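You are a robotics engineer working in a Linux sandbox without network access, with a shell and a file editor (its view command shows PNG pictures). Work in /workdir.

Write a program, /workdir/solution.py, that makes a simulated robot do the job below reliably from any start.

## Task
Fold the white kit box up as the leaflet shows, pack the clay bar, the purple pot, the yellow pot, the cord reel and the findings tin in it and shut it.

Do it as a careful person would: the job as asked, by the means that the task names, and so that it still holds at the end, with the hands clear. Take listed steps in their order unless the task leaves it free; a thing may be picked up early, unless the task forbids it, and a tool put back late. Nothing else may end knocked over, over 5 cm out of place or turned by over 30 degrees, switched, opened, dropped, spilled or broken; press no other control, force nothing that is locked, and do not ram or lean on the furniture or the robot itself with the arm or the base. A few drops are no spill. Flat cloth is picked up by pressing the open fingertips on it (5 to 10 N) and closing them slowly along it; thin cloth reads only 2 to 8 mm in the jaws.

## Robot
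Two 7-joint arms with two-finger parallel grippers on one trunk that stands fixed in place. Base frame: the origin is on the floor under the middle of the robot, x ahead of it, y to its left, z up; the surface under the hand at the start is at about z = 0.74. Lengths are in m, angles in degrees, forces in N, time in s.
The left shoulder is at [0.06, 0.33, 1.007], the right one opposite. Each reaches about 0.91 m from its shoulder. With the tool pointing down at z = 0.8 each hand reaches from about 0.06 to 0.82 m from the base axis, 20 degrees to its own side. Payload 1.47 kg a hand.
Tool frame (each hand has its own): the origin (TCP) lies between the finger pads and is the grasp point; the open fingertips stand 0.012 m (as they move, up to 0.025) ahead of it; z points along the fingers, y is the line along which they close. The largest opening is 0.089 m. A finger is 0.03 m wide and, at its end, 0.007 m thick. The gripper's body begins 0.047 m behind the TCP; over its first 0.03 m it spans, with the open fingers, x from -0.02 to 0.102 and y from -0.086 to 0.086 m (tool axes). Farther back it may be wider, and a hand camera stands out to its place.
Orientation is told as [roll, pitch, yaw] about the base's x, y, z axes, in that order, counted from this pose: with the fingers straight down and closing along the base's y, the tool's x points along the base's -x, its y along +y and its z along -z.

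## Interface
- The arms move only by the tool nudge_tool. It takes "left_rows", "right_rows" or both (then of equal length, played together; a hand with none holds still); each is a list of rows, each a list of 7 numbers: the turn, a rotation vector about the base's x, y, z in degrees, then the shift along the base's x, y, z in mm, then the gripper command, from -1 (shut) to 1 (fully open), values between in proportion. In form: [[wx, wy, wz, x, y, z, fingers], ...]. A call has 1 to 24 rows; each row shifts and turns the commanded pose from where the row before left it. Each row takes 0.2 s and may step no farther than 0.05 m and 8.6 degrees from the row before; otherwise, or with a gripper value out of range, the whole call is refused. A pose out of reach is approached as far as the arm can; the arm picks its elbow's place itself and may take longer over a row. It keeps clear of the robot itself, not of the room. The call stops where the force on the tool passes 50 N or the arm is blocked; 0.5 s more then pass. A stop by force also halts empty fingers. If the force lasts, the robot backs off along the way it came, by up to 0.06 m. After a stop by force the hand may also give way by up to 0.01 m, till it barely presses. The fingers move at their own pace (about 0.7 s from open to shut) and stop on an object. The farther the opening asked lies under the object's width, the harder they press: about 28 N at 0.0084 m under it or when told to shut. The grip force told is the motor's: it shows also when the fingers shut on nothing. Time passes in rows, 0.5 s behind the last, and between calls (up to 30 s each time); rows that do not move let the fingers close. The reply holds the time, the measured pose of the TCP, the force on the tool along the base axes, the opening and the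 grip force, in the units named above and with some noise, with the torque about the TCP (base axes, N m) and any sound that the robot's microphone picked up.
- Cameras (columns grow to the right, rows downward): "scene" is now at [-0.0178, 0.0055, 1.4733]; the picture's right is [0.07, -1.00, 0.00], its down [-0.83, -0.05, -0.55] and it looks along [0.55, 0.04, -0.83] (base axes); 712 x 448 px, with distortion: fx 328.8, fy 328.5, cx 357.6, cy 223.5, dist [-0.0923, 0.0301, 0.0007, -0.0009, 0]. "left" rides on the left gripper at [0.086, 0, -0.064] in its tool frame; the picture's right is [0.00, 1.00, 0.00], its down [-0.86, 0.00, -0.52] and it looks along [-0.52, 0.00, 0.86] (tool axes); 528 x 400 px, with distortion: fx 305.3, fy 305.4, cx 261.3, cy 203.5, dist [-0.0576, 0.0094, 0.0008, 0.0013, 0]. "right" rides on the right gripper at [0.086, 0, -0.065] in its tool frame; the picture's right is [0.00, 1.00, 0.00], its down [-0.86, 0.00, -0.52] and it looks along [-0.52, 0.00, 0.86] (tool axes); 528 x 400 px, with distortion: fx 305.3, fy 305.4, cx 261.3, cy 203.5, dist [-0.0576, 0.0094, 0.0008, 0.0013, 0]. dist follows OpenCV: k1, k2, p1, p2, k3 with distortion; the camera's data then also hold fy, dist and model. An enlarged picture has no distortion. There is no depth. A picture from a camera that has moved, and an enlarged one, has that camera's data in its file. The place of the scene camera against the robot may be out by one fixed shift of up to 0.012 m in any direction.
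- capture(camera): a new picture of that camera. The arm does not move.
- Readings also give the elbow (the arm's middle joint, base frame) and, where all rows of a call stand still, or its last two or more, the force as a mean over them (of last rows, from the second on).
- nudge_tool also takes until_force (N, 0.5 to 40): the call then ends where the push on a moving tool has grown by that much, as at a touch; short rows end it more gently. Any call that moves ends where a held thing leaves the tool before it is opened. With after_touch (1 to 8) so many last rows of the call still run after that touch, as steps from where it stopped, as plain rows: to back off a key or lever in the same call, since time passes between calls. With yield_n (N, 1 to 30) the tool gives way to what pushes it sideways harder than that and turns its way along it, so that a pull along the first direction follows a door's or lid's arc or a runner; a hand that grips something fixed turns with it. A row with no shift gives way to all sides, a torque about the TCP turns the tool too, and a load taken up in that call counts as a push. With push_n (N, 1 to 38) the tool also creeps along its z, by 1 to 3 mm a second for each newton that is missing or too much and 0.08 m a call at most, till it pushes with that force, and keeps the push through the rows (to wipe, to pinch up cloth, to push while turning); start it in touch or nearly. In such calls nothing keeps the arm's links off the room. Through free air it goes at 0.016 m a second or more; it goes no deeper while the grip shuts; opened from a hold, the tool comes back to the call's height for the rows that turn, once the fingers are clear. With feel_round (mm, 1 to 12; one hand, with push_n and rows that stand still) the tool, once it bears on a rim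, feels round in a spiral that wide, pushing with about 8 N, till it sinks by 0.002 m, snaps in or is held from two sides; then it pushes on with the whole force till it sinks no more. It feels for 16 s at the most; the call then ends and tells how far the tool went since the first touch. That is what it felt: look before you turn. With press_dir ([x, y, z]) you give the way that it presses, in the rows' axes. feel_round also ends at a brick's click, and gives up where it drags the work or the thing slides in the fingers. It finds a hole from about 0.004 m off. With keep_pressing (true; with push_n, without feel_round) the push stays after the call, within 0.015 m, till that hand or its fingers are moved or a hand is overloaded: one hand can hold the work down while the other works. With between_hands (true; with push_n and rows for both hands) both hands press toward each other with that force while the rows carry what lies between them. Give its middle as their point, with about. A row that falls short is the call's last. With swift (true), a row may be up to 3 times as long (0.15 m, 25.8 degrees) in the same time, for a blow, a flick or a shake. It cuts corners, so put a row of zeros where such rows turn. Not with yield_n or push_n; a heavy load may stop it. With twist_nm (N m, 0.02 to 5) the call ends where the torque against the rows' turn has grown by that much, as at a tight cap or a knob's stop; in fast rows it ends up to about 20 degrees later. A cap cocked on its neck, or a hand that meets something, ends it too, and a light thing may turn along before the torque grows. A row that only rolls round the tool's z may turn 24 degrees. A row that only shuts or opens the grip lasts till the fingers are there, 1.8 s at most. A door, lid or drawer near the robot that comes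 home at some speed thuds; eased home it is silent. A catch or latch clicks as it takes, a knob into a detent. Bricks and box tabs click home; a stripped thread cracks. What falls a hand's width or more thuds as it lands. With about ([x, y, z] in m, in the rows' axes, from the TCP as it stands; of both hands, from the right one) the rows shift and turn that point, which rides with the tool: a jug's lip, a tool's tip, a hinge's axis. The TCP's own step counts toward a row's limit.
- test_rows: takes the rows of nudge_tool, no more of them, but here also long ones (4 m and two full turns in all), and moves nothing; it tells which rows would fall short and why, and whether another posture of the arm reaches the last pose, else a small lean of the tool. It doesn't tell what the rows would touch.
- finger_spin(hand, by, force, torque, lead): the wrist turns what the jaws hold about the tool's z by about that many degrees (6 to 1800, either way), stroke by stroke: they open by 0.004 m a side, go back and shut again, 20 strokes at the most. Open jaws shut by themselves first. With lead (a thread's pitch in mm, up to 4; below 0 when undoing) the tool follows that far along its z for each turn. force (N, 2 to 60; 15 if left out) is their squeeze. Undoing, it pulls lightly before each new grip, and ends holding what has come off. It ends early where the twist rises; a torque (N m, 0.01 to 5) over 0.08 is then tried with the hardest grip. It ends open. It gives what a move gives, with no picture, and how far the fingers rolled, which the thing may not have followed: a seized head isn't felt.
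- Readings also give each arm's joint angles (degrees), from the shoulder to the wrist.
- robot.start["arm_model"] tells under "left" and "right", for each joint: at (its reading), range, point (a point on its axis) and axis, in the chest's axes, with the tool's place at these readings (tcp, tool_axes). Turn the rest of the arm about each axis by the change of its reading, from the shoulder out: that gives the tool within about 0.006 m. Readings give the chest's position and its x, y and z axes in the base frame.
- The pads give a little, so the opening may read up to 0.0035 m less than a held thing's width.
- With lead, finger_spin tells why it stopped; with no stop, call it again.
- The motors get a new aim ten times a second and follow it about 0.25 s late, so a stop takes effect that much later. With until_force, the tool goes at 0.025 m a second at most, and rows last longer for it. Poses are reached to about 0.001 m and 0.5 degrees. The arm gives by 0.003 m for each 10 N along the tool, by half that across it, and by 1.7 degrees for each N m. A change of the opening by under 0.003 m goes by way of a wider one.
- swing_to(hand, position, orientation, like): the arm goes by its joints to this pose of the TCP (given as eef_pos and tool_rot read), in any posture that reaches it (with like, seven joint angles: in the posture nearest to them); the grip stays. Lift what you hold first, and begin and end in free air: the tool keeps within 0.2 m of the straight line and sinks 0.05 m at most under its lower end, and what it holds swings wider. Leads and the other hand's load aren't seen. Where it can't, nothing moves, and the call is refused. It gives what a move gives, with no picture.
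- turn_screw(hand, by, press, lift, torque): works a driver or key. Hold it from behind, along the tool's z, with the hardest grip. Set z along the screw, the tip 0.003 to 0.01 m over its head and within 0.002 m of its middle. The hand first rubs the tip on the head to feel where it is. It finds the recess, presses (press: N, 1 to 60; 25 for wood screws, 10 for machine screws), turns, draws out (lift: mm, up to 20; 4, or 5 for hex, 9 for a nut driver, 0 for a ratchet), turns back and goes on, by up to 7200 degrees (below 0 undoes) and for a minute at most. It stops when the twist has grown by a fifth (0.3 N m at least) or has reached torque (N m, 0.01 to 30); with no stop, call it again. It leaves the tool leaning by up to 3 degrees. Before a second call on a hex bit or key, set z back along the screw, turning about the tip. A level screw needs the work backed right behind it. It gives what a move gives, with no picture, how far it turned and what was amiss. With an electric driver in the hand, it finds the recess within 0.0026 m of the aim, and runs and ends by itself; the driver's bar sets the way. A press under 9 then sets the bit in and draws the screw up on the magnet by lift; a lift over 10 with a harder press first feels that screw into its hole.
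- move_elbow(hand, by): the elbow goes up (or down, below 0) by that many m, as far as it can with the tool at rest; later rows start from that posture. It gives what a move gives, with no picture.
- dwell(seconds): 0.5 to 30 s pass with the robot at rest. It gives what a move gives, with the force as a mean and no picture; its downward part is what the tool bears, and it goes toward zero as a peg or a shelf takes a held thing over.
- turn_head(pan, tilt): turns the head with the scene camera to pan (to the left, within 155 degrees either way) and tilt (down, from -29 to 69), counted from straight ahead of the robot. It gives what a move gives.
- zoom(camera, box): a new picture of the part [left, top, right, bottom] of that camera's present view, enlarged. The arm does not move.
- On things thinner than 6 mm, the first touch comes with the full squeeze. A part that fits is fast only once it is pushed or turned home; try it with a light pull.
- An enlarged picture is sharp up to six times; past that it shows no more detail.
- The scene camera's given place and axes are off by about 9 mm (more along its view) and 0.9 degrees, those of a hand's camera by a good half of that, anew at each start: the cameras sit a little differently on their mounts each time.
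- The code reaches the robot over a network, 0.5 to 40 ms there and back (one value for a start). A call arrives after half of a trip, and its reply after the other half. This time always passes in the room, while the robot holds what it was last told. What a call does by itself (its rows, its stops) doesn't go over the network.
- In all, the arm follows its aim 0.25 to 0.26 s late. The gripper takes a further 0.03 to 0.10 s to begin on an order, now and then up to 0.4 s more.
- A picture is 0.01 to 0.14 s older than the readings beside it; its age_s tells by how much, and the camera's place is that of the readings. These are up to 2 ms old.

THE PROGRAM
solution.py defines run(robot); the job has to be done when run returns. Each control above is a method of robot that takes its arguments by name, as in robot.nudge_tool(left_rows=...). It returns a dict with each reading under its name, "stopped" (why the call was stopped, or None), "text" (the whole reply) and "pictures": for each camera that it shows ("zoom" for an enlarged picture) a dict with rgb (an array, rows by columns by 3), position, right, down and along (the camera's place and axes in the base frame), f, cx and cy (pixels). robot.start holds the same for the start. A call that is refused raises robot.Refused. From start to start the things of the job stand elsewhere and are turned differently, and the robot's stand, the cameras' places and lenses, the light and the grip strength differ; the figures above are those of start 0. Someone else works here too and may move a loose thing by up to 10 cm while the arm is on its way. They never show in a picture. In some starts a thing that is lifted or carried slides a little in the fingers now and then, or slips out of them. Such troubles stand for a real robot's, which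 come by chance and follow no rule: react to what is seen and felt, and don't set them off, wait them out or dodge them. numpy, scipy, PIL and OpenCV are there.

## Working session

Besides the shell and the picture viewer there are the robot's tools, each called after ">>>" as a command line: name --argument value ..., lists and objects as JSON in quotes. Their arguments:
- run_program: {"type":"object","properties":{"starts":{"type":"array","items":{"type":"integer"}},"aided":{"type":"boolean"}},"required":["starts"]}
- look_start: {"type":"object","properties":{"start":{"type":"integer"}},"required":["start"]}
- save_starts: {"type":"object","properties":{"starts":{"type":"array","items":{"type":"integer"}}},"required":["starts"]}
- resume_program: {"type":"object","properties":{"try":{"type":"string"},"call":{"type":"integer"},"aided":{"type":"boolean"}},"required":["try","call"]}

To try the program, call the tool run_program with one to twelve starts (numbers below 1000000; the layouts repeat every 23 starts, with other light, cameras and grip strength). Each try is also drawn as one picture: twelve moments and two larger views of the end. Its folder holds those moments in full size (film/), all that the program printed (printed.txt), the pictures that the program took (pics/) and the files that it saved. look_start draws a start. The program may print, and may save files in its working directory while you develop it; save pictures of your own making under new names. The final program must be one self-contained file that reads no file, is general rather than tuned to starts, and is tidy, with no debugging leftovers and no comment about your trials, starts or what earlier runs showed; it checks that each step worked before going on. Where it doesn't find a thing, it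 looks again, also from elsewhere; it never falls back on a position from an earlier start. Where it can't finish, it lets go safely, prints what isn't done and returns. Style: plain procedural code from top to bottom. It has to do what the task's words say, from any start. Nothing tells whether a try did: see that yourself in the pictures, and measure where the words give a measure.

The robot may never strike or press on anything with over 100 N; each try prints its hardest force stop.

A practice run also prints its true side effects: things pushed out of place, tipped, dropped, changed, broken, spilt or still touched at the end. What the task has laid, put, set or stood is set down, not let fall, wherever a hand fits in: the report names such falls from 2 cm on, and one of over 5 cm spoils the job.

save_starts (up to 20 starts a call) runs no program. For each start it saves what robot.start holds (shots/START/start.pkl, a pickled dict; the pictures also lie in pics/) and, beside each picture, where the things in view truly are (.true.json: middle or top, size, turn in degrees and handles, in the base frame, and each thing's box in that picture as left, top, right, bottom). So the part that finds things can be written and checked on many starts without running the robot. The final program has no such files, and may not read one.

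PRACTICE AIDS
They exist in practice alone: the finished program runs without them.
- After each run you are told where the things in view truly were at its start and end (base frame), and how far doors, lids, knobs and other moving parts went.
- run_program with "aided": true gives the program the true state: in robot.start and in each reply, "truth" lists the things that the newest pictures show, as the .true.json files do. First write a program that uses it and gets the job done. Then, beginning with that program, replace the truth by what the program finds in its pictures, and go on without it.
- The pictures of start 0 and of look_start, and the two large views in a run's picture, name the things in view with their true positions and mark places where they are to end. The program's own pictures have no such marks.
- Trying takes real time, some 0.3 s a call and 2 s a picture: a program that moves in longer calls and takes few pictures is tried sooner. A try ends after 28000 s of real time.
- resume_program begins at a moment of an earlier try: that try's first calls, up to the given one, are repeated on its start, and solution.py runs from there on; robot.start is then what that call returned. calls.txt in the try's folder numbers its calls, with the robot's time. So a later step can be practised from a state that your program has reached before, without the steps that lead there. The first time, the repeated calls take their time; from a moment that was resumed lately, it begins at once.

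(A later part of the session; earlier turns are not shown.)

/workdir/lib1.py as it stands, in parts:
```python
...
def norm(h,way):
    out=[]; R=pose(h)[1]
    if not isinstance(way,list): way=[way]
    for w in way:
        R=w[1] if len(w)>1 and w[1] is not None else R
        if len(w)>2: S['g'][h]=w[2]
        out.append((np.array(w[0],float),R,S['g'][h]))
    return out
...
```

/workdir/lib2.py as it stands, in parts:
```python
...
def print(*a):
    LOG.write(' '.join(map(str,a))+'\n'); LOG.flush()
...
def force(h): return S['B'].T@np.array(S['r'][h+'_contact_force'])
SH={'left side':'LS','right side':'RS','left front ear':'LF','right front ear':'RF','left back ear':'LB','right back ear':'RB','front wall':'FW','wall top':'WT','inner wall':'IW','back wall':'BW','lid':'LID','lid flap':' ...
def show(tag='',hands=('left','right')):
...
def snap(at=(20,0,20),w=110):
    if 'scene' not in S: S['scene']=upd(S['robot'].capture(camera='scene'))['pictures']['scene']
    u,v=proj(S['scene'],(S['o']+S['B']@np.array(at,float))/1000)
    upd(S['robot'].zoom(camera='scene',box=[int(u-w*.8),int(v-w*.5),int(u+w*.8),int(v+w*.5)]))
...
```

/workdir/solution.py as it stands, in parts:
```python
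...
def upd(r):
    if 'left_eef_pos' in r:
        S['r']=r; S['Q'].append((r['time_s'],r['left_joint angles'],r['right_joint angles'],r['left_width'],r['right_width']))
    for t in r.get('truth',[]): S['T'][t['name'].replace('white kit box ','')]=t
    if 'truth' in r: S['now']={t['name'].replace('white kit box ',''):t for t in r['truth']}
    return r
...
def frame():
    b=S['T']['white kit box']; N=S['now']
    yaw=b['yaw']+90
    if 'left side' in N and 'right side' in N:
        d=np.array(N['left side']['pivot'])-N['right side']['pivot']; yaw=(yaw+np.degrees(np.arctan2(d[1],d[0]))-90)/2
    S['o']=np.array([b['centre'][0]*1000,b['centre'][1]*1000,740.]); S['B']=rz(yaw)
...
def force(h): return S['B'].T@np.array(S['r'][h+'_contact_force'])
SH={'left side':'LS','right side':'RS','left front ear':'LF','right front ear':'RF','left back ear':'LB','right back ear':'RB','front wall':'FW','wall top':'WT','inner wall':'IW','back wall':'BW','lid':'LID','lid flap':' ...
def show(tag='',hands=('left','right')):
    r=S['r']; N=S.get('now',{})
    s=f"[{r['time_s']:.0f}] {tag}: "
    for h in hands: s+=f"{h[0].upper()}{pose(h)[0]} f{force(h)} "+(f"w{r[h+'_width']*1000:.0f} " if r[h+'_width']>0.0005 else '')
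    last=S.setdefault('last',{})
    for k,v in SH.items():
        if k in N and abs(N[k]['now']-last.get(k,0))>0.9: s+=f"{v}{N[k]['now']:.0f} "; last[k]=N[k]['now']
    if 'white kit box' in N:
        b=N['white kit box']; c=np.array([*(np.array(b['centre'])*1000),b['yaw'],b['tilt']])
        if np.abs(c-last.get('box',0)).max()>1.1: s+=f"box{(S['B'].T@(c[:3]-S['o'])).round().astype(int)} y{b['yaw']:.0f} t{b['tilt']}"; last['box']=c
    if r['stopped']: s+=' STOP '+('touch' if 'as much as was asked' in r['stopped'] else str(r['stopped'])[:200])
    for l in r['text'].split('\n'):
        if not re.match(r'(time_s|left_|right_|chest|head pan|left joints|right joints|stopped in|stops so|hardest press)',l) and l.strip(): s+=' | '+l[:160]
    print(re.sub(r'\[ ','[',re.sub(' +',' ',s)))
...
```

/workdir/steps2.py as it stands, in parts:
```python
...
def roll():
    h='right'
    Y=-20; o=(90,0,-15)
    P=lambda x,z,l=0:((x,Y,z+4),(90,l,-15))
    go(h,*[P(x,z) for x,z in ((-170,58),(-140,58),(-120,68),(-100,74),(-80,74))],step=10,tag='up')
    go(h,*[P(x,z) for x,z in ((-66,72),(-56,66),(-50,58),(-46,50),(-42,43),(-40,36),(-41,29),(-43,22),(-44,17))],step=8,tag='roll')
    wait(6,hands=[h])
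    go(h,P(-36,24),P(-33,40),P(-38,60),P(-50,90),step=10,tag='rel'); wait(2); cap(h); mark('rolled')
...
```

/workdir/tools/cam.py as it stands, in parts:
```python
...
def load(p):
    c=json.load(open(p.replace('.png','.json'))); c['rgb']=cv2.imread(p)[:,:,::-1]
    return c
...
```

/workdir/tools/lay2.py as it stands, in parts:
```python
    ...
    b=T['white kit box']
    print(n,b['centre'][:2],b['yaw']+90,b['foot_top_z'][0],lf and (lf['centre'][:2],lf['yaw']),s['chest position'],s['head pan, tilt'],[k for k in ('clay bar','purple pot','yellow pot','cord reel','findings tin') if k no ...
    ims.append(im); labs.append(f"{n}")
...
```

```bash
mkdir -p /workdir/src; cd /workdir; cat > src/p1.py <<'EOF'
"""Fold the kit box, pack the five things in it and shut it.

Lengths are in mm, angles in degrees, forces in N. Unless a name says "world", places are in the box's frame:
the origin is on the table under the middle of the box's floor, x runs toward the lid and y to the left.
A hand's place is that of its fingertips. Its turn is (azimuth of its camera, lean toward +x, lean toward +y).
"""
import cv2
import numpy as np
from scipy.optimize import least_squares
from scipy.spatial.transform import Rotation

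UP = np.array([0.0, 0.0, 1.0])
TOOL_DOWN = np.diag([-1.0, 1.0, -1.0])
SIGN = {"left": 1, "right": -1}
OTHER = {"left": "right", "right": "left"}
ELBOW_OUT = {"left": [36, -8, -7, 116, -1, 72, 20], "right": [28, -22, -8, 124, -3, 78, 20]}
WRIST_REACH = 625

S = {}  # the robot, its last readings and all that has been found out so far


# ---------------------------------------------------------------- geometry

def sind(angle):
    return np.sin(np.radians(angle))


def cosd(angle):
    return np.cos(np.radians(angle))


def bearing(v):
    return np.degrees(np.arctan2(v[1], v[0]))


def wrapped(angle):
    return (angle + 180) % 360 - 180


def rotation(vector):
    return Rotation.from_rotvec(np.radians(vector)).as_matrix()


def about_z(angle):
    c, s = cosd(angle), sind(angle)
    return np.array([[c, -s, 0], [s, c, 0], [0, 0, 1]])


def to_world(points, box=None):
    x, y, yaw = S["box"] if box is None else box
    return np.asarray(points, float) @ about_z(yaw).T + (x, y, S["table"])


def to_box(points, box=None):
    x, y, yaw = S["box"] if box is None else box
    return (np.asarray(points, float) - (x, y, S["table"])) @ about_z(yaw)


def world_way(vector):
    return (about_z(S["box"][2]) @ np.asarray(vector, float)).tolist()


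def tool_axes(turn):
    return rotation([-turn[2], turn[1], 0]) @ about_z(turn[0] - 180) @ TOOL_DOWN


def tool_turn(axes):
    back = -axes[:, 2]
    lean = back[:2] / (np.hypot(*back[:2]) + 1e-12) * np.degrees(np.arccos(min(back[2], 1)))
    return np.array([bearing(rotation([lean[1], -lean[0], 0]) @ axes[:, 0]), *lean])


def tip_ahead(grip):
    return np.interp(grip, [-1, -0.5, 0, 0.5, 1], [24, 23.3, 21.5, 17.5, 11])


def shoulder(hand, box=None):
    return to_box((60, 330 * SIGN[hand], 1007), box)


def stretch(hand, place, turn, box=None):
    """How much farther from the shoulder the wrist would be than is comfortable."""
    along = tool_axes(turn)[:, 2]
    arm = shoulder(hand, box) - (np.asarray(place, float) - 271 * along)
    axial = arm @ along
    return np.hypot(axial, np.linalg.norm(arm - axial * along) - 76) - WRIST_REACH


def within_reach(hand, place, turn):
    """The turn, leant toward the shoulder as far as the place demands."""
    turn = np.array(turn, float)
    home = (shoulder(hand) - place)[:2]
    for _ in range(50):
        if stretch(hand, place, turn) <= 0:
            break
        turn[1:] += home / np.linalg.norm(home)
    return turn


# ---------------------------------------------------------------- moving

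def opening(hand):
    return S["now"][hand + "_width"] * 1000


def world_tool(hand):
    """The tool's origin and axes in the world."""
    axes = Rotation.from_euler("xyz", S["now"][hand + "_tool_rot"], degrees=True).as_matrix() @ TOOL_DOWN
    return np.array(S["now"][hand + "_eef_pos"]) * 1000, axes


def tip(hand):
    origin, axes = world_tool(hand)
    return to_box(origin + axes[:, 2] * tip_ahead(opening(hand) / 44.5 - 1))


def turn_of(hand):
    return tool_turn(about_z(-S["box"][2]) @ world_tool(hand)[1])


def force(hand):
    return about_z(-S["box"][2]) @ S["now"][hand + "_contact_force"]


def pause(seconds):
    S["now"] = S["robot"].dwell(seconds=seconds)


def play(rows, **options):
    """Play rows for one or both hands. Tells whether they ended at a touch."""
    if "press_dir" in options:
        options["press_dir"] = world_way(options["press_dir"])
    for first in range(0, len(next(iter(rows.values()))), 24):
        part = {hand + "_rows": [world_way(row[:3]) + world_way(row[3:6]) + [float(row[6])]
                                 for row in rows[hand][first:first + 24]] for hand in rows}
        reply = S["now"] = S["robot"].nudge_tool(**part, **options)
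        S["clicks"] += reply["text"].count("click")
        if reply["stopped"] and "as much as was asked" in reply["stopped"]:
            return True
        if reply["stopped"]:
            raise RuntimeError(reply["stopped"])
        if "out of reach" in reply["text"]:
            raise RuntimeError("a place was out of reach")
    return False


def shift(hand, way, rows=1, grip=None, **options):
    """Shift the hand from where it was last told to be."""
    if grip is not None:
        S["grip"][hand] = grip
    return play({hand: [[0, 0, 0, *np.divide(way, rows), S["grip"][hand]]] * rows}, **options)


def move(hand, *path, grip=None, step=40, **options):
    """Move through places (x, y, z), each of which may be followed by a turn. The camera never passes the arm."""
    if grip is not None:
        S["grip"][hand] = grip
    grip = S["grip"][hand]
    place, turn = tip(hand), turn_of(hand)
    home = bearing(shoulder(hand) - place)
    turn[0] = home + (turn[0] - home) % 360
    ahead, axes = tip_ahead(opening(hand) / 44.5 - 1), tool_axes(turn)
    origin = place - axes[:, 2] * ahead
    rows = []
    for point in path:
        goal = np.array(point[:3], float)
        aim = within_reach(hand, goal, point[3:] if len(point) > 3 else turn)
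        home += wrapped(bearing(shoulder(hand) - goal) - home)
        aim[0] = home + (aim[0] - home) % 360
        swing = np.linalg.norm(aim - turn)
        length = np.linalg.norm(goal - place) + abs(tip_ahead(grip) - ahead) / 2 + 4
        count = int(np.ceil(max(length / step, swing / 8)))
        for part in np.arange(1, count + 1) / count:
            new_axes = tool_axes(turn + (aim - turn) * part)
            new_origin = place + (goal - place) * part - new_axes[:, 2] * (ahead + (tip_ahead(grip) - ahead) * part)
            spin = Rotation.from_matrix(new_axes @ axes.T).as_rotvec(degrees=True)
            rows.append([*spin, *(new_origin - origin), grip])
            origin, axes = new_origin, new_axes
        place, turn, ahead = goal, aim, tip_ahead(grip)
    return play({hand: rows}, **options)


def travel(hand, place, turn, grip=-1, height=85):
    """Go up, across and down to a place."""
    x, y, z = tip(hand)
    above = (x, y, max(z, height))
    across = (place[0], place[1], max(place[2], height))
    if z < height - 5 and grip != S["grip"][hand]:
        move(hand, above)
    move(hand, above, above, (*across, *turn), across, place, grip=grip)


def park(hand):
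    """Raise the hand beside its shoulder, where it hides nothing."""
    travel(hand, to_box((380, 330 * SIGN[hand], 1080)), (-S["box"][2], 0, 0), height=150)


def stand_by(hand):
    """Wait beside the box, out of the head's line of sight."""
    aside = about_z(bearing(S["box"]) - S["box"][2]) @ (-20, 215 * SIGN[hand], 0)
    travel(hand, aside + 170 * UP, (-S["box"][2], 0, 0), height=110)


def unfold_arms():
    """Bring both arms into their elbow-out postures, high over the table."""
    for hand in SIGN:
        x, y, z = tip(hand)
        move(hand, (x, y, max(z, 370)), grip=-1)
    for hand in SIGN:
        S["now"] = S["robot"].swing_to(hand=hand, position=[0.38, 0.33 * SIGN[hand], 1.13],
                                       orientation=[0, 0, 180], like=ELBOW_OUT[hand])
EOF
cat > src/p2.py <<'EOF'


# ---------------------------------------------------------------- the card

def mirrored(half):
    return half + [(x, -y) for x, y in reversed(half)]


def cut_card():
    """Each panel as it lies flat: what it hangs on, a point of its crease, the way out from there, its outline."""
    panels = {
        "floor": (None, (0, 0), (1, 0), mirrored([(-76.6, 89), (76.6, 89)])),
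        "front": ("floor", (-76.6, 0), (-1, 0), mirrored([(-125.8, 90.5), (-76.6, 90.5)])),
        "rim": ("front", (-125.8, 0), (-1, 0), mirrored([(-132.6, 86), (-125.8, 86)])),
        "inner": ("rim", (-132.6, 0), (-1, 0), mirrored([(-179.5, 31), (-182.5, 33), (-182.5, 65), (-179.5, 67),
                                                         (-179.5, 83.3), (-132.6, 86)])),
        "back": ("floor", (76.6, 0), (1, 0), mirrored([(76.6, 89.5), (125.8, 89.5)])),
        "lid": ("back", (125.8, 0), (1, 0), mirrored([(125.8, 84.5), (268, 84.5)])),
        "flap": ("lid", (268, 0), (1, 0), mirrored([(268, 80), (296, 78), (308, 69)])),
    }
    for side, s in SIGN.items():
        for name, parent, crease, way, outline in (
                ("side", "floor", (0, 89), (0, s), [(-73.3, 89), (-73.3, 138.2), (73.3, 138.2), (73.3, 89)]),
                ("front ear", side + " side", (-73.3, 0), (-1, 0),
                 [(-73.3, 92), (-133, 92), (-133, 126.5), (-113, 136.5), (-73.3, 136.5)]),
                ("back ear", side + " side", (73.3, 0), (1, 0),
                 [(73.3, 92), (129.5, 92), (129.5, 126.5), (109.5, 136.5), (73.3, 136.5)]),
                ("wing", "lid", (0, 84.5), (0, s),
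                 [(132, 84.5), (140, 104), (155, 119), (175, 126.5), (247, 126.5), (264, 84.5)])):
            panels[side + " " + name] = (parent, (crease[0], s * crease[1]), way, [(x, s * y) for x, y in outline])
    return panels


PANELS = cut_card()


def inside(outline, points):
    """Which of the points lie within the outline."""
    x, y = points[..., 0], points[..., 1]
    odd = np.zeros(x.shape, bool)
    for (x0, y0), (x1, y1) in zip(outline, outline[1:] + outline[:1]):
        if y0 != y1:
            odd ^= ((y0 > y) != (y1 > y)) & (x < x0 + (y - y0) * (x1 - x0) / (y1 - y0))
    return odd


def edge_marks(name):
    """Points along a flat panel's cut edges, and the way out of the card at each."""
    outline = PANELS[name][3]
    points, ways = [], []
    for a, b in zip(np.array(outline), np.roll(outline, -1, 0)):
        length = np.linalg.norm(b - a)
        out = np.array([b[1] - a[1], a[0] - b[0]]) / length
        if inside(outline, (a + b) / 2 + out / 2):
            out = -out
        for along in np.arange(2 + (length - 4) % 4 / 2, length - 1.9, 4):
            point = a + (b - a) * along / length
            if not any(inside(other[3], point + out / 2) for other in PANELS.values()):
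                points.append([*point, 0])
                ways.append([*out, 0])
    return np.array(points).reshape(-1, 3), np.array(ways).reshape(-1, 3)


MARKS = {name: edge_marks(name) for name in PANELS}


def panel_frames(folds):
    """For each panel, the turn and shift that take it from flat to folded."""
    frames = {}
    for name, (parent, crease, way, _) in PANELS.items():
        axes, origin = frames.get(parent, (np.eye(3), np.zeros(3)))
        fold = rotation(np.array([way[1], -way[0], 0]) * folds[name])
        pivot = np.array([*crease, 1.5])
        frames[name] = (axes @ fold, origin + axes @ (pivot - fold @ pivot))
    return frames


# ---------------------------------------------------------------- pictures

def arm_shapes():
    """Both arms as rods (one end, the other, radius) in the world."""
    rods = []
    for hand in SIGN:
        origin, axes = world_tool(hand)
        x, y, z = axes.T
        wide = opening(hand) / 2
        elbow = np.array(S["now"][hand + "_elbow"]) * 1000
        rods += [(hand, origin + 22 * z + s * wide * y, origin - 30 * z + s * wide * y, 22) for s in (1, -1)]
        rods += [(hand, origin - 45 * z - (25 + wide) * y, origin - 45 * z + (25 + wide) * y, 32),
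                 (hand, origin - 70 * z, origin - 70 * z + 85 * x, 35), (hand, origin - 90 * z, origin - 260 * z, 68),
                 (None, origin - 270 * z, elbow, 95), (None, elbow, np.array([60, 330 * SIGN[hand], 1007]), 80)]
    return rods


def as_view(picture, camera):
    rods = [rod[1:] for rod in arm_shapes() if rod[0] != camera]
    if camera in SIGN:
        rods += [rod[1:] for rod in arm_shapes() if rod[0] == camera][:2]
    return {"camera": camera, "rgb": np.asarray(picture["rgb"], np.float32), "arms": rods,
            "origin": np.array(picture["position"]) * 1000,
            "axes": np.array([picture["right"], picture["down"], picture["along"]]).T,
            "focus": np.array([picture["f"], picture.get("fy", picture["f"])]),
            "middle": np.array([picture["cx"], picture["cy"]]), "lens": picture.get("dist", [0] * 5)}


def capture(camera):
    return as_view(S["robot"].capture(camera=camera)["pictures"][camera], camera)


def zoom(world_points):
    """An enlarged picture from the head that takes in these points."""
    pixels = project(S["overview"], world_points)
    height, width = S["overview"]["rgb"].shape[:2]
    low, high = pixels.min(0), pixels.max(0)
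    half = np.array([width, height]) / 2 * np.clip(np.max((high - low) / (width, height)), 1 / 6, 1)
    middle = np.clip((low + high) / 2, half, (width, height) - half)
    box = [int(v) for v in (*(middle - half), *(middle + half))]
    return as_view(S["robot"].zoom(camera="scene", box=box)["pictures"]["zoom"], "scene")


def eye(view):
    """The camera's place and axes in the world, corrected for how it sits on its mount."""
    error = S["mount"][view["camera"]]
    return view["origin"] + view["axes"] @ error[:3], view["axes"] @ rotation(error[3:])


def project(view, world_points):
    origin, axes = eye(view)
    local = (world_points - origin) @ axes
    x, y = (np.clip(local[..., k] / np.maximum(local[..., 2], 1), -1.6, 1.6) for k in (0, 1))
    k1, k2, p1, p2, k3 = view["lens"]
    r2 = x * x + y * y
    scale = 1 + r2 * (k1 + r2 * (k2 + r2 * k3))
    bent = np.stack([x * scale + 2 * p1 * x * y + p2 * (r2 + 2 * x * x),
                     y * scale + 2 * p2 * x * y + p1 * (r2 + 2 * y * y)], -1)
    return bent * view["focus"] + view["middle"]


def sample(image, pixels):
    u, v = pixels[..., 0].astype(np.float32), pixels[..., 1].astype(np.float32)
    return cv2.remap(image, u, v, cv2.INTER_LINEAR, borderMode=cv2.BORDER_REPLICATE)


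def in_sight(view, world_points):
    """Which points are in the picture and not behind an arm."""
    origin = eye(view)[0]
    pixels = project(view, world_points)
    free = np.all((pixels > 4) & (pixels < np.array(view["rgb"].shape[1::-1]) - 5), -1)
    rays = world_points - origin
    rays = rays / np.linalg.norm(rays, axis=-1, keepdims=True)
    for a, b, radius in view["arms"]:
        for part in np.linspace(0, 1, int(2 * np.linalg.norm(b - a) / radius) + 2):
            ball = a + (b - a) * part - origin
            along = np.maximum(rays @ ball, 0)
            free &= ball @ ball - along ** 2 > radius ** 2
    return free


def level_grid(centre, half, size, height):
    """World points on a level square, x along the columns and y along the rows."""
    steps = np.arange(-round(half / size), round(half / size) + 1) * size
    x, y = np.meshgrid(centre[0] + steps, centre[1] + steps)
    return np.stack([x, y, np.full(x.shape, S["table"] + height)], -1)


def from_above(view, grid):
    """The picture laid onto a level grid."""
    pixels = project(view, grid)
    middle = len(grid) // 2
    blur = 0.4 * np.linalg.norm(pixels[middle, middle + 1] - pixels[middle, middle])
    return sample(cv2.GaussianBlur(view["rgb"], (0, 0), max(blur, 0.3)), pixels)


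# ---------------------------------------------------------------- seeing the box

def card_edges(view, names, box, folds):
    """The edges of these panels that the camera sees: points on the face turned to it, and points just outside."""
    frames = panel_frames(folds)
    camera = to_box(eye(view)[0], box)
    points, beyond = [], []
    for name in names:
        axes, origin = frames[name]
        face = MARKS[name][0] + 3 * UP * ((camera - origin) @ axes[:, 2] > 1.5)
        points.append(face @ axes.T + origin)
        beyond.append((face + MARKS[name][1]) @ axes.T + origin)
    points, beyond = np.concatenate(points), np.concatenate(beyond)
    rays = camera - points
    rays /= np.linalg.norm(rays, axis=1, keepdims=True)
    seen = in_sight(view, to_world(points, box))
    for name, (axes, origin) in frames.items():
        start, way = (points - origin) @ axes, rays @ axes
        far = (1.5 - start[:, 2]) / np.where(abs(way[:, 2]) < 1e-6, 1e-6, way[:, 2])
        seen &= ~((far > 1) & inside(PANELS[name][3], start + way * far[:, None]))
        near = (points + 3 * (beyond - points) - origin) @ axes
        seen &= ~((abs(near[:, 2] - 1.5) < 2.5) & inside(PANELS[name][3], near))
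    return points[seen], beyond[seen]


def edge_profiles(view, points, beyond, box, span):
    """Across each edge: the pixel, the way out, pixels per mm, the offsets tried and the fall of brightness there."""
    pixels = project(view, to_world(points, box))
    outer = project(view, to_world(beyond, box)) - pixels
    scale = view["focus"][0] / np.linalg.norm(to_world(points, box) - eye(view)[0], axis=1)
    return pixels, outer, scale


def search_box(view, names, centre, reach, yaws, size):
    """The box's pose that best explains the picture's edges, within reach of a centre, and how well it does."""
    grid = level_grid(centre, reach + 345, size, 3)
    blue = cv2.GaussianBlur(np.log(from_above(view, grid)[..., 2] + 12), (0, 0), 1.2)
    slope = np.stack(np.gradient(blue)[::-1], -1)
    slope *= in_sight(view, grid)[..., None] / (np.linalg.norm(slope, axis=-1, keepdims=True) + 0.05)
    slope = cv2.GaussianBlur(slope.astype(np.float32), (0, 0), 1)
    camera, half = eye(view)[0], round(345 / size)
    best = (-1, None)
    for yaw in yaws:
        box = (centre[0], centre[1], yaw)
        ends = [to_world(p, box) - camera for p in card_edges({**view, "arms": []}, names, box, S["folds"])]
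        flat, outer = [(camera + p * (grid[0, 0, 2] - camera[2]) / p[:, 2:])[:, :2] - centre[:2] for p in ends]
        cells = np.clip(np.round(flat / size).astype(int) + half, 0, 2 * half)
        shape = np.zeros((2 * half + 1, 2 * half + 1, 2), np.float32)
        np.add.at(shape, (cells[:, 1], cells[:, 0]), (flat - outer) / np.linalg.norm(flat - outer, axis=1)[:, None])
        _, score, _, (column, row) = cv2.minMaxLoc(cv2.matchTemplate(slope, shape, cv2.TM_CCORR) / max(len(flat), 1))
        if score > best[0]:
            best = (score, np.array([*grid[row + half, column + half, :2], yaw]))
    return best
EOF
cat > tools/t_search.py <<'EOF'
import sys,pickle,json,time
exec(open('src/p1.py').read()+open('src/p2.py').read())
for n in range(23):
    st=pickle.load(open(f'shots/{n}/start.pkl','rb'))
    T={t['name']:t for t in json.load(open(f'shots/{n}/pics/000_scene.true.json'))['things']}
    b=T['white kit box']
    S.update(now=st,table=740,box=np.zeros(3),mount={c:np.zeros(6) for c in ('scene','left','right')},folds={k:0 for k in PANELS})
    v=as_view(st['pictures']['scene'],'scene'); t=time.time()
    sc,box=search_box(v,list(PANELS),np.array([550,0.]),400,np.arange(-180,180,4),5)
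    sc2,box2=search_box(v,list(PANELS),box[:2],20,box[2]+np.arange(-4,4.1,1),2.5)
    tr=np.array([b['centre'][0]*1000,b['centre'][1]*1000,b['yaw']+90])
    print(n,round(sc,2),(box-tr).round(),round(sc2,2),(box2-tr).round(),round(time.time()-t,1))
EOF
python3 tools/t_search.py; python3 - <<'EOF'
import json,glob
d=sorted(glob.glob('/workdir/runs/044_start1/pics/*.json'))
for f in d[:3]:
    if 'true' not in f: print(f,open(f).read()[:500])
EOF
```

```text
0 0.48 [ 2. 12.  2.] 0.5 [ 2. 10.  1.] 6.3
1 0.47 [33. -7. -1.] 0.45 [ 33. -10.   0.] 6.0
2 0.61 [ 6. 20. -1.] 0.57 [ 8. 18.  0.] 4.8
3 0.5 [-4.  3.  0.] 0.5 [-4.  3.  1.] 3.4
4 0.36 [ 30. -11.  -1.] 0.25 [ 22. -14.  -1.] 4.9
5 0.39 [ 1. 21.  3.] 0.38 [ 1. 18.  1.] 6.1
6 0.43 [19. 25. -1.] 0.32 [22. 20.  0.] 5.6
7 0.49 [  6. -17.   2.] 0.49 [  6. -14.   1.] 5.6
8 0.44 [-9.  1. -1.] 0.44 [-12.   1.   0.] 3.7
9 0.42 [22. -8.  3.] 0.35 [ 20. -10.   2.] 4.6
10 0.42 [5. 6. 0.] 0.43 [5. 6. 1.] 3.8
11 0.5 [ 2. 15.  1.] 0.52 [-0. 15.  0.] 4.9
12 0.45 [-6. 11. -1.] 0.42 [-4. 11.  0.] 5.6
13 0.52 [11.  7.  0.] 0.5 [14.  7. -1.] 5.8
14 0.45 [14. -4.  1.] 0.46 [12. -2.  0.] 5.7
15 0.42 [28. -7.  1.] 0.35 [ 36. -10.   0.] 5.6
16 0.39 [19.  8. -1.] 0.3 [14.  6. -1.] 5.4
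17 0.38 [-3. -6.  0.] 0.36 [-6. -8.  0.] 5.7
18 0.5 [ -1. -14.   1.] 0.53 [ -1. -14.   0.] 5.8
19 0.65 [ 7. -7.  0.] 0.65 [ 4. -7.  0.] 5.8
20 0.49 [-2.  3.  3.] 0.49 [-2.  3.  2.] 5.6
21 0.51 [19. -7.  1.] 0.53 [19. -4. -1.] 5.6
22 0.64 [ 1.  3. -2.] 0.65 [ 1.  0. -1.] 5.6
/workdir/runs/044_start1/pics/326_scene.json {"position": [-0.0115, 0.0014, 1.4801], "right": [0.0154, -0.9999, 0.0], "down": [-0.787, -0.0121, -0.6169], "along": [0.6168, 0.0095, -0.7871], "f": 326.0, "cx": 357.6, "cy": 223.5, "fy": 325.8, "dist": [-0.0923, 0.0301, 0.0007, -0.0009, 0], "model": "radial", "age_s": 0.034}
/workdir/runs/044_start1/pics/327_zoom.json {"position": [-0.0115, 0.0014, 1.4801], "right": [0.0154, -0.9999, 0.0], "down": [-0.787, -0.0121, -0.6169], "along": [0.6168, 0.0095, -0.7871], "f": 1093.2, "cx": 392.4, "cy": 34.0, "age_s": 0.037}
/workdir/runs/044_start1/pics/330_zoom.json {"position": [-0.0116, 0.0013, 1.4801], "right": [0.0154, -0.9999, 0.0], "down": [-0.7869, -0.0121, -0.6169], "along": [0.6168, 0.0095, -0.787], "f": 1093.2, "cx": 392.4, "cy": 34.0, "age_s": 0.034}
```

```bash
cd /workdir; python3 - <<'EOF'
s=open('src/p2.py').read()
i=s.index('# ---------------------------------------------------------------- seeing the box')
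s=s[:i]+'''# ---------------------------------------------------------------- seeing the box

def card_edges(view, names, box, folds):
    """Where the camera sees these panels' cut edges: each a point of the face, one 1 mm outside and one 1 mm on."""
    frames = panel_frames(folds)
    camera = to_box(eye(view)[0], box)
    marks = []
    for name in names:
        axes, origin = frames[name]
        points, ways = MARKS[name]
        height = (camera - origin) @ axes[:, 2] - 1.5
        face = points + 3 * UP * (height > 0)
        if abs(height) > 0.03 * np.linalg.norm(camera):
            marks += list(np.stack([face, face + ways, face + np.cross(UP, ways)], 1) @ axes.T + origin)
    marks = np.array(marks).reshape(-1, 3, 3)
    points = marks[:, 0]
    rays = (camera - points) / np.linalg.norm(camera - points, axis=1, keepdims=True)
    seen = in_sight(view, to_world(points, box))
    for name, (axes, origin) in frames.items():
        start, way = (points - origin) @ axes, rays @ axes
        far = (1.5 - start[:, 2]) / np.where(abs(way[:, 2]) < 1e-6, 1e-6, way[:, 2])
        seen &= ~((far > 1) & inside(PANELS[name][3], start + way * far[:, None]))
        beside = (3 * marks[:, 1] - 2 * points - origin) @ axes
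        seen &= ~((abs(beside[:, 2] - 1.5) < 2.5) & inside(PANELS[name][3], beside))
    return marks[seen]


def find_edges(view, world_marks, span):
    """Near each mark, where the picture falls from light to dark: that pixel, mm per pixel outward, the contrast."""
    pixels = project(view, world_marks)
    along = pixels[:, 2] - pixels[:, 0]
    along /= np.linalg.norm(along, axis=1, keepdims=True)
    out = along[:, ::-1] * (1, -1)
    out *= np.where(np.sum(out * (pixels[:, 1] - pixels[:, 0]), 1, keepdims=True) < 0, -1, 1)
    scale = view["focus"][0] / np.linalg.norm(world_marks[:, 0] - eye(view)[0], axis=1, keepdims=True)
    offsets = np.arange(-span - 2.5, span + 2.6, 0.25)
    line = pixels[:, :1] + (out * scale)[:, None] * offsets[:, None]
    blue = np.ascontiguousarray(view["rgb"][..., 2])
    profile = sum(sample(blue, line + (along * scale * k)[:, None]) for k in (-1.3, 0, 1.3)) / 3
    profile = cv2.GaussianBlur(profile, (9, 1), 1.5)
    fall = (profile[:, :-8] - profile[:, 8:])[:, 5:-5]
    fall = fall / (np.maximum(profile[:, :-8], profile[:, 8:])[:, 5:-5].max(1, keepdims=True) + 20)
    offsets = offsets[9:-9]
    peak = np.argmax((fall * (1 - 0.4 * (offsets / span) ** 2))[:, 1:-1], 1) + 1
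    before, at, after = (fall[np.arange(len(fall)), peak + k] for k in (-1, 0, 1))
    found = offsets[peak] + np.clip(0.125 * (after - before) / np.maximum(2 * at - before - after, 1e-6), -0.25, 0.25)
    return pixels[:, 0] + out * scale * found[:, None], out / scale, at


def match_edges(view, names, box, span):
    marks = card_edges(view, names, box, S["folds"])
    if len(marks) < 10:
        raise RuntimeError("the box is hidden")
    pixels, out, contrast = find_edges(view, to_world(marks, box), span)
    clear = contrast > 0.08
    return marks[clear, 0], pixels[clear], out[clear]


def misfit(view, match, box):
    points, pixels, out = match
    return np.sum((project(view, to_world(points, box)) - pixels) * out, 1)


def fit_box(view, names, box, spans):
    """The box's pose laid onto the picture's edges, and the share of the edges in sight that agree with it."""
    start = np.array(box, float)
    for span in spans:
        match = match_edges(view, names, box, span)
        box = least_squares(lambda pose: np.r_[misfit(view, match, pose), 0.1 * (pose - start)], box,
                            loss="cauchy", f_scale=span / 5).x
    return box, np.sum(abs(misfit(view, match, box)) < 1) / len(card_edges(view, names, box, S["folds"]))


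def search_box(view, names, centre, reach, yaws, size):
    """How well the box can explain the picture's edges within reach of a centre, and the pose that does so."""
    grid = level_grid(centre, reach + 345, size, 3)
    blue = cv2.GaussianBlur(np.log(from_above(view, grid)[..., 2] + 12), (0, 0), 1.2)
    slope = np.stack(np.gradient(blue)[::-1], -1)
    slope *= in_sight(view, grid)[..., None] / (np.linalg.norm(slope, axis=-1, keepdims=True) + 0.05)
    slope = cv2.GaussianBlur(slope.astype(np.float32), (0, 0), 1)
    camera, half = eye(view)[0], round(345 / size)
    best = (-1, None)
    for yaw in yaws:
        box = (centre[0], centre[1], yaw)
        rays = to_world(card_edges({**view, "arms": []}, names, box, S["folds"]), box) - camera
        flat = (camera + rays * (grid[0, 0, 2] - camera[2]) / rays[..., 2:])[..., :2] - centre[:2]
        inward = (flat[:, 2] - flat[:, 0])[:, ::-1] * (1, -1)
        inward *= (np.sign(np.sum(inward * (flat[:, 0] - flat[:, 1]), 1)) / np.linalg.norm(inward, axis=1))[:, None]
        cells = np.clip(np.round(flat[:, 0] / size).astype(int) + half, 0, 2 * half)
        shape = np.zeros((2 * half + 1, 2 * half + 1, 2), np.float32)
        np.add.at(shape, (cells[:, 1], cells[:, 0]), inward / max(len(cells), 1))
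        _, score, _, (column, row) = cv2.minMaxLoc(cv2.matchTemplate(slope, shape, cv2.TM_CCORR))
        if score > best[0]:
            best = (score, np.array([*grid[row + half, column + half, :2], yaw]))
    return best


def box_picture(margin=25):
    corners = [np.c_[PANELS[name][3], np.zeros(len(PANELS[name][3]))] @ axes.T + origin
               for name, (axes, origin) in panel_frames(S["folds"]).items()]
    corners = to_world(np.concatenate(corners))
    return zoom(np.concatenate([corners + margin * way for way in np.r_[np.eye(3), -np.eye(3)]]))


def calibrate(views):
    """Find the flat card's pose together with how each camera sits on its mount."""
    cameras = sorted({view["camera"] for view in views})
    poses = []
    for view in views:
        rough = search_box(view, PANELS, S["box"], 55, S["box"][2] + np.arange(-5, 5.1, 1), 2.5)[1]
        poses.append(fit_box(view, PANELS, rough, (10, 7))[0])

    def misfits(guess):
        S["box"] = guess[:3]
        S["mount"].update(zip(cameras, guess[3:].reshape(-1, 6)))
        belief = guess[3:].reshape(-1, 6) / (20, 20, 20, 2, 2, 2)
        return np.concatenate([misfit(view, match, S["box"]) for view, match in zip(views, matches)] + list(belief))

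    guess = np.r_[S["box"], np.zeros(6 * len(cameras))]
    for span, loss in ((7, "soft_l1"), (5, "cauchy"), (3, "cauchy"), (2, "cauchy")):
        matches = [match_edges(view, PANELS, pose, span) for view, pose in zip(views, poses)]
        guess = least_squares(misfits, guess, loss=loss, f_scale=span / 5, x_scale="jac").x
        errors = misfits(guess)
        poses = [S["box"]] * len(views)
    return np.mean(abs(errors) < 1)


def find_box():
    """Look round for the flat card, feel how high the table is and fix the card's pose from several sides."""
    for pan, tilt in ((-5, 52), (-45, 50), (35, 50), (-5, 35)):
        S["now"] = S["robot"].turn_head(pan=pan, tilt=tilt)
        score, S["box"] = search_box(capture("scene"), PANELS, np.array([550, 9.0 * pan]), 400, range(-180, 180, 4), 5)
        if score > 0.35:
            break
    else:
        raise RuntimeError("the flat box was not found")
    S["now"] = S["robot"].turn_head(pan=bearing(S["box"]) - 8, tilt=52)
    S["overview"] = capture("scene")
    views = [box_picture(50)]
    for hand in SIGN:
        for swing in (-100, 0, 100):
            azimuth = bearing(-shoulder(hand)) + swing
            travel(hand, (20 + 30 * cosd(azimuth), 30 * sind(azimuth), 190), (azimuth, 0, 0), grip=1)
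            pause(0.5)
            views.append(capture(hand))
        if hand == "left":
            travel(hand, (0, 0, 25), (0, 0, 0))
            if not shift(hand, (0, 0, -45), 20, until_force=3):
                raise RuntimeError("the table was not felt")
            S["table"] += tip(hand)[2] - 3.3
        park(hand)
    if calibrate(views) < 0.7:
        raise RuntimeError("the pictures of the flat box do not agree")
'''
open('src/p2.py','w').write(s)
EOF
cat > src/p9.py <<'EOF'


def run(robot):
    S.update(robot=robot, now=robot.start, table=740.0, box=np.zeros(3), clicks=0, grip={"left": 1, "right": 1},
             folds=dict.fromkeys(PANELS, 0.0), mount={camera: np.zeros(6) for camera in ("scene", "left", "right")})
    unfold_arms()
    find_box()
EOF
cat > src/dev.py <<'EOF'


# ================= development only =================
import pickle, re, traceback, time
np.set_printoptions(precision=1, suppress=True, linewidth=200)
LOG = open('log.txt', 'w'); D = {'n': 0, 'T': {}, 'views': [], 'N': {}, 'last': {}, 'depth': 0}
def log(*a):
    LOG.write(re.sub(r'\[ ', '[', re.sub(' +', ' ', ' '.join(map(str, a)))) + '\n'); LOG.flush()
TN = {'left side':'left side','right side':'right side','left front ear':'left front ear','right front ear':'right front ear','left back ear':'left back ear','right back ear':'right back ear','front wall':'front','wall top':'rim','inner wall':'inner','back wall':'back','lid':'lid','lid flap':'flap','left lid wing':'left wing','right lid wing':'right wing'}
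SHORT = {'left side':'LS','right side':'RS','left front ear':'LF','right front ear':'RF','left back ear':'LB','right back ear':'RB','front':'FW','rim':'WT','inner':'IW','back':'BW','lid':'LID','flap':'FL','left wing':'LW','right wing':'RW'}
def true_box():
    N = D['N']
    if 'white kit box' not in N: return None
    b = N['white kit box']; yaw = b['yaw'] + 90; c = np.array(b['centre'][:2]) * 1000
    return np.array([*c, wrapped(yaw)])
def true_folds():
    return {TN[k]: v['now'] for k, v in D['N'].items() if k in TN}
def changes():
    s = ''
    for k, v in true_folds().items():
        if abs(v - D['last'].get(k, 0)) > 1.9: s += f'{SHORT[k]}{v:.0f} '; D['last'][k] = v
    b = true_box()
    if b is not None:
        e = np.r_[to_box((*b[:2], 0))[:2], wrapped(b[2] - S['box'][2]), D['N']['white kit box']['tilt']]
        if np.abs(e - D['last'].get('box', 0)).max() > 1.2: s += f'off{e.round().astype(int)} '; D['last']['box'] = e
    return s
class Proxy:
    def __init__(s, r): s.r = r; s.start = r.start; s.Refused = r.Refused; s.take(r.start)
    def take(s, rep):
        if 'truth' in rep:
            D['N'] = {t['name'].replace('white kit box ', ''): t for t in rep['truth']}; D['T'].update(D['N'])
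    def __getattr__(s, name):
        def f(**kw):
            rep = getattr(s.r, name)(**kw); D['n'] += 1; s.take(rep)
            if 'left_eef_pos' in rep:
                S['now'] = rep
                fr = [x.name for x in traceback.extract_stack()[:-1] if x.name not in ('play', 'f', 'w', '<module>', '<listcomp>')]
                t = f"{D['n']} [{rep['time_s']:.0f}] {'/'.join(fr[-3:])}: "
                for h in SIGN:
                    if h + '_rows' in kw or kw.get('hand') == h or (name == 'dwell' and np.linalg.norm(force(h)) > 1.5):
                        t += f"{h[0].upper()}{tip(h)} f{force(h)} " + (f"w{opening(h):.0f} " if opening(h) > .5 else '')
                t += changes()
                if rep['stopped']: t += 'STOP ' + ('touch' if 'as much as was asked' in rep['stopped'] else str(rep['stopped'])[:200])
                for l in rep['text'].split('\n'):
                    if l.strip() and not re.match(r'(time_s|left_|right_|chest|head pan|left joints|right joints|stopped in|stops so|hardest press)', l): t += ' | ' + l[:200]
                log(t)
            return rep
        return f
_as_view = as_view
def as_view(picture, camera):
    v = _as_view(picture, camera)
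    D['views'].append({'n': D['n'], 'view': {**v, 'rgb': v['rgb'].astype(np.uint8)}, 'truth': dict(D['N']), 'state': state()})
    return v
def state():
    import copy
    return copy.deepcopy({k: ({**v, 'rgb': np.zeros(v['rgb'].shape[:2] + (0,))} if k == 'overview' else v) for k, v in S.items() if k not in ('robot', 'now')})
def traced(name, show=None, mark=False):
    g = globals().get(name)
    if g is None: return
    def w(*a, **k):
        if mark: log('>>', name, *[x for x in a if isinstance(x, (str, int))], 'at call', D['n']); D.setdefault('marks', {})[D['n']] = state()
        r = g(*a, **k)
        if show: log('  ', name, show(r, *a))
        return r
    globals()[name] = w
def box_err():
    b = true_box()
    return f"box{S['box']} err{None if b is None else S['box'] - b}"
traced('calibrate', lambda r, *a: f"{r:.2f} {box_err()} table{S['table']:.1f} " + ' '.join(str(v) for v in S['mount'].values()))
traced('search_box', lambda r, *a: f"{r[0]:.2f} {r[1]}")
_run = run
def run(robot):
    p = Proxy(robot); t0 = time.time()
    try:
        if 'RESUME' in globals():
            S.update(pickle.loads(RESUME)); S['robot'] = p; S['now'] = robot.start; D['n'] = RESUME_N
            if 'left_eef_pos' not in robot.start: pause(0.5)
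            dev_run()
        else: _run(p)
    except Exception: log(traceback.format_exc()[-900:])
    log('END real', round(time.time() - t0))
    pickle.dump({'views': D['views'], 'marks': D.get('marks', {}), 'end': state()}, open('data.pkl', 'wb'))
EOF
cat > tools/build.sh <<'EOF'
#!/bin/bash
cd /workdir; cat src/p[0-9].py > prog.py; cat prog.py src/dev.py > solution.py; python3 -c "import ast;ast.parse(open('/workdir/solution.py').read())"
EOF
chmod +x tools/build.sh; tools/build.sh
```

```text
(no output)
```

>>> run_program --starts '[1,14,17]' --aided true

```text
start 1: the program ran to its end; ended at 63 s after 31 calls; force stops 0; side effects: none; picture: runs/045_start1/film.png
truly, at the start (base frame, m): white kit box middle [0.452, 0.022, 0.741], turned -93.0 degrees; clay bar middle [0.616, -0.189, 0.751], turned 156.0 degrees; white kit box inside top [0.453, 0.022, 0.743], turned -93.0 degrees; purple pot middle [0.814, -0.069, 0.752], turned 102.0 degrees; yellow pot middle [0.819, -0.151, 0.752], turned -52.0 degrees; cord reel middle [0.519, -0.214, 0.752], turned 44.0 degrees; findings tin middle [0.431, -0.196, 0.75], turned 174.0 degrees; white kit box left side middle [0.457, 0.136, 0.741], turned to 0.0 degrees (shut 90.0, open 0.0); white kit box left front ear middle [0.355, 0.141, 0.741], turned to -0.0 degrees (shut 90.0, open 0.0); white kit box left back ear middle [0.558, 0.13, 0.741], turned to 0.0 degrees (shut 90.0, open 0.0); white kit box front wall middle [0.35, 0.027, 0.741], turned to -0.0 degrees (shut 90.0, open 0.0); white kit box back wall middle [0.553, 0.017, 0.741], turned to -0.0 degrees (shut 90.0, open 0.0); white kit box wall top middle [0.323, 0.029, 0.741], turned to -0.0 degrees (shut 90.0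, open 0.0); white kit box inner wall middle [0.295, 0.03, 0.741], turned to 0.0 degrees (shut 90.0, open 0.0); white kit box right side middle [0.446, -0.091, 0.741], turned to 0.0 degrees (shut 90.0, open 0.0); leaflet middle [0.61, -0.359, 0.873], turned -180.0 degrees
truly, at the end (base frame, m): white kit box middle [0.452, 0.022, 0.741], turned -93.0 degrees; clay bar middle [0.616, -0.189, 0.751], turned 156.0 degrees; white kit box inside top [0.453, 0.022, 0.743], turned -93.0 degrees; purple pot middle [0.814, -0.069, 0.752], turned 102.0 degrees; yellow pot middle [0.819, -0.151, 0.752], turned -52.0 degrees; cord reel middle [0.519, -0.214, 0.752], turned 44.0 degrees; findings tin middle [0.431, -0.196, 0.75], turned 174.0 degrees; leaflet middle [0.61, -0.359, 0.873], turned -180.0 degrees; white kit box left front ear middle [0.355, 0.141, 0.742], turned to -0.0 degrees (shut 90.0, open 0.0); white kit box left side middle [0.458, 0.136, 0.742], turned to 0.0 degrees (shut 90.0, open 0.0); white kit box right front ear middle [0.344, -0.086, 0.742], turned to -0.0 degrees (shut 90.0, open 0.0); white kit box right side middle [0.446, -0.091, 0.742], turned to 0.0 degrees (shut 90.0, open 0.0)
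truly, parts that move: white kit box left side turns from 90 (shut) to 0 (open) degrees: 0 at the start, 0 to 0 on the way, 0 at the end; white kit box left front ear turns from 90 (shut) to 0 (open) degrees: -0 at the start, -0 to -0 on the way, -0 at the end; white kit box left back ear turns from 90 (shut) to 0 (open) degrees: 0 at the start, 0 to 0 on the way, 0 at the end; white kit box front wall turns from 90 (shut) to 0 (open) degrees: -0 at the start, -0 to -0 on the way, -0 at the end; white kit box back wall turns from 90 (shut) to 0 (open) degrees: -0 at the start, -0 to -0 on the way, 0 at the end; white kit box wall top turns from 90 (shut) to 0 (open) degrees: -0 at the start, -0 to -0 on the way, -0 at the end; white kit box inner wall turns from 90 (shut) to 0 (open) degrees: 0 at the start, 0 to 0 on the way, 0 at the end; white kit box right side turns from 90 (shut) to 0 (open) degrees: 0 at the start, 0 to 0 on the way, 0 at the end

start 14: the program ran to its end; ended at 63 s after 31 calls; force stops 0; side effects: none; picture: runs/045_start14/film.png
truly, at the start (base frame, m): white kit box middle [0.471, 0.044, 0.741], turned -87.0 degrees; clay bar middle [0.464, -0.212, 0.751], turned -99.0 degrees; white kit box inside top [0.472, 0.045, 0.743], turned -87.0 degrees; purple pot middle [0.764, -0.217, 0.752], turned 124.0 degrees; yellow pot middle [0.609, -0.14, 0.752], turned 35.0 degrees; cord reel middle [0.527, -0.209, 0.752], turned 6.0 degrees; findings tin middle [0.349, -0.191, 0.75], turned 114.0 degrees; leaflet middle [0.602, -0.361, 0.873], turned -180.0 degrees; white kit box right front ear middle [0.375, -0.075, 0.741], turned to -0.0 degrees (shut 90.0, open 0.0); white kit box front wall middle [0.37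, 0.038, 0.741], turned to -0.0 degrees (shut 90.0, open 0.0); white kit box wall top middle [0.342, 0.037, 0.741], turned to -0.0 degrees (shut 90.0, open 0.0); white kit box right side middle [0.478, -0.069, 0.741], turned to 0.0 degrees (shut 90.0, open 0.0); white kit box inner wall middle [0.314, 0.035, 0.741], turned to 0.0 degrees (shut 90.0, open 0.0); white kit box left front ear middle [0.362, 0.152, 0.741], turned to -0.0 degrees (shut 90.0, open 0.0); white kit box left side middle [0.464, 0.158, 0.741], turned to 0.0 degrees (shut 90.0, open 0.0); white kit box back wall middle [0.572, 0.051, 0.741], turned to -0.0 degrees (shut 90.0, open 0.0)
truly, at the end (base frame, m): white kit box middle [0.471, 0.044, 0.741], turned -87.0 degrees; clay bar middle [0.464, -0.212, 0.751], turned -99.0 degrees; white kit box inside top [0.473, 0.045, 0.743], turned -87.0 degrees; purple pot middle [0.764, -0.217, 0.752], turned 124.0 degrees; yellow pot middle [0.609, -0.14, 0.752], turned 35.0 degrees; cord reel middle [0.527, -0.209, 0.752], turned 6.0 degrees; findings tin middle [0.349, -0.191, 0.75], turned 114.0 degrees; leaflet middle [0.602, -0.361, 0.873], turned -180.0 degrees; white kit box left front ear middle [0.362, 0.152, 0.742], turned to -0.0 degrees (shut 90.0, open 0.0); white kit box left side middle [0.464, 0.158, 0.742], turned to 0.0 degrees (shut 90.0, open 0.0); white kit box left back ear middle [0.565, 0.164, 0.742], turned to 0.0 degrees (shut 90.0, open 0.0); white kit box right front ear middle [0.375, -0.075, 0.742], turned to -0.0 degrees (shut 90.0, open 0.0)
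truly, parts that move: white kit box right front ear turns from 90 (shut) to 0 (open) degrees: -0 at the start, -0 to -0 on the way, -0 at the end; white kit box front wall turns from 90 (shut) to 0 (open) degrees: -0 at the start, -0 to -0 on the way, -0 at the end; white kit box wall top turns from 90 (shut) to 0 (open) degrees: -0 at the start, -0 to -0 on the way, -0 at the end; white kit box right side turns from 90 (shut) to 0 (open) degrees: 0 at the start, 0 to 0 on the way, 0 at the end; white kit box inner wall turns from 90 (shut) to 0 (open) degrees: 0 at the start, 0 to 0 on the way, -0 at the end; white kit box left front ear turns from 90 (shut) to 0 (open) degrees: -0 at the start, -0 to -0 on the way, -0 at the end; white kit box left side turns from 90 (shut) to 0 (open) degrees: 0 at the start, 0 to 0 on the way, 0 at the end; white kit box back wall turns from 90 (shut) to 0 (open) degrees: -0 at the start, -0 to -0 on the way, 0 at the end

start 17: the program ran to its end; ended at 62 s after 31 calls; force stops 0; side effects: none; picture: runs/045_start17/film.png
truly, at the start (base frame, m): white kit box middle [0.608, 0.191, 0.741], turned -26.0 degrees; clay bar middle [0.835, 0.153, 0.751], turned -155.0 degrees; white kit box inside top [0.609, 0.193, 0.743], turned -26.0 degrees; purple pot middle [0.904, 0.267, 0.752], turned -12.0 degrees; yellow pot middle [0.781, 0.091, 0.752], turned -153.0 degrees; cord reel middle [0.719, 0.001, 0.752], turned 66.0 degrees; findings tin middle [0.623, -0.168, 0.75], turned -75.0 degrees; white kit box left front ear middle [0.461, 0.149, 0.741], turned to -0.0 degrees (shut 90.0, open 0.0); white kit box left side middle [0.506, 0.241, 0.741], turned to 0.0 degrees (shut 90.0, open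 0.0); white kit box left back ear middle [0.55, 0.331, 0.741], turned to 0.0 degrees (shut 90.0, open 0.0); white kit box inner wall middle [0.54, 0.05, 0.741], turned to 0.0 degrees (shut 90.0, open 0.0); white kit box front wall middle [0.564, 0.1, 0.741], turned to -0.0 degrees (shut 90.0, open 0.0); white kit box wall top middle [0.552, 0.075, 0.741], turned to -0.0 degrees (shut 90.0, open 0.0); white kit box back wall middle [0.653, 0.282, 0.741], turned to -0.0 degrees (shut 90.0, open 0.0); white kit box right front ear middle [0.666, 0.049, 0.741], turned to -0.0 degrees (shut 90.0, open 0.0); white kit box left lid wing middle [0.603, 0.416, 0.741], turned to 0.0 degrees (shut 90.0, open 0.0)
truly, at the end (base frame, m): white kit box middle [0.608, 0.191, 0.741], turned -26.0 degrees; clay bar middle [0.835, 0.153, 0.751], turned -155.0 degrees; white kit box inside top [0.609, 0.193, 0.743], turned -26.0 degrees; purple pot middle [0.904, 0.267, 0.752], turned -12.0 degrees; yellow pot middle [0.781, 0.091, 0.752], turned -153.0 degrees; cord reel middle [0.719, 0.001, 0.752], turned 66.0 degrees; findings tin middle [0.623, -0.168, 0.75], turned -75.0 degrees; white kit box left side middle [0.506, 0.241, 0.742], turned to 0.0 degrees (shut 90.0, open 0.0); white kit box left back ear middle [0.55, 0.331, 0.742], turned to 0.0 degrees (shut 90.0, open 0.0); white kit box left front ear middle [0.461, 0.149, 0.742], turned to 0.0 degrees (shut 90.0, open 0.0); white kit box left lid wing middle [0.603, 0.416, 0.741], turned to 0.0 degrees (shut 90.0, open 0.0)
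truly, parts that move: white kit box left front ear turns from 90 (shut) to 0 (open) degrees: -0 at the start, -0 to -0 on the way, 0 at the end; white kit box left side turns from 90 (shut) to 0 (open) degrees: 0 at the start, 0 to 0 on the way, 0 at the end; white kit box left back ear turns from 90 (shut) to 0 (open) degrees: 0 at the start, 0 to 0 on the way, 0 at the end; white kit box inner wall turns from 90 (shut) to 0 (open) degrees: 0 at the start, 0 to 0 on the way, -0 at the end; white kit box front wall turns from 90 (shut) to 0 (open) degrees: -0 at the start, -0 to -0 on the way, 0 at the end; white kit box wall top turns from 90 (shut) to 0 (open) degrees: -0 at the start, -0 to -0 on the way, -0 at the end; white kit box back wall turns from 90 (shut) to 0 (open) degrees: -0 at the start, -0 to -0 on the way, 0 at the end; white kit box right front ear turns from 90 (shut) to 0 (open) degrees: -0 at the start, -0 to -0 on the way, 0 at the end
```

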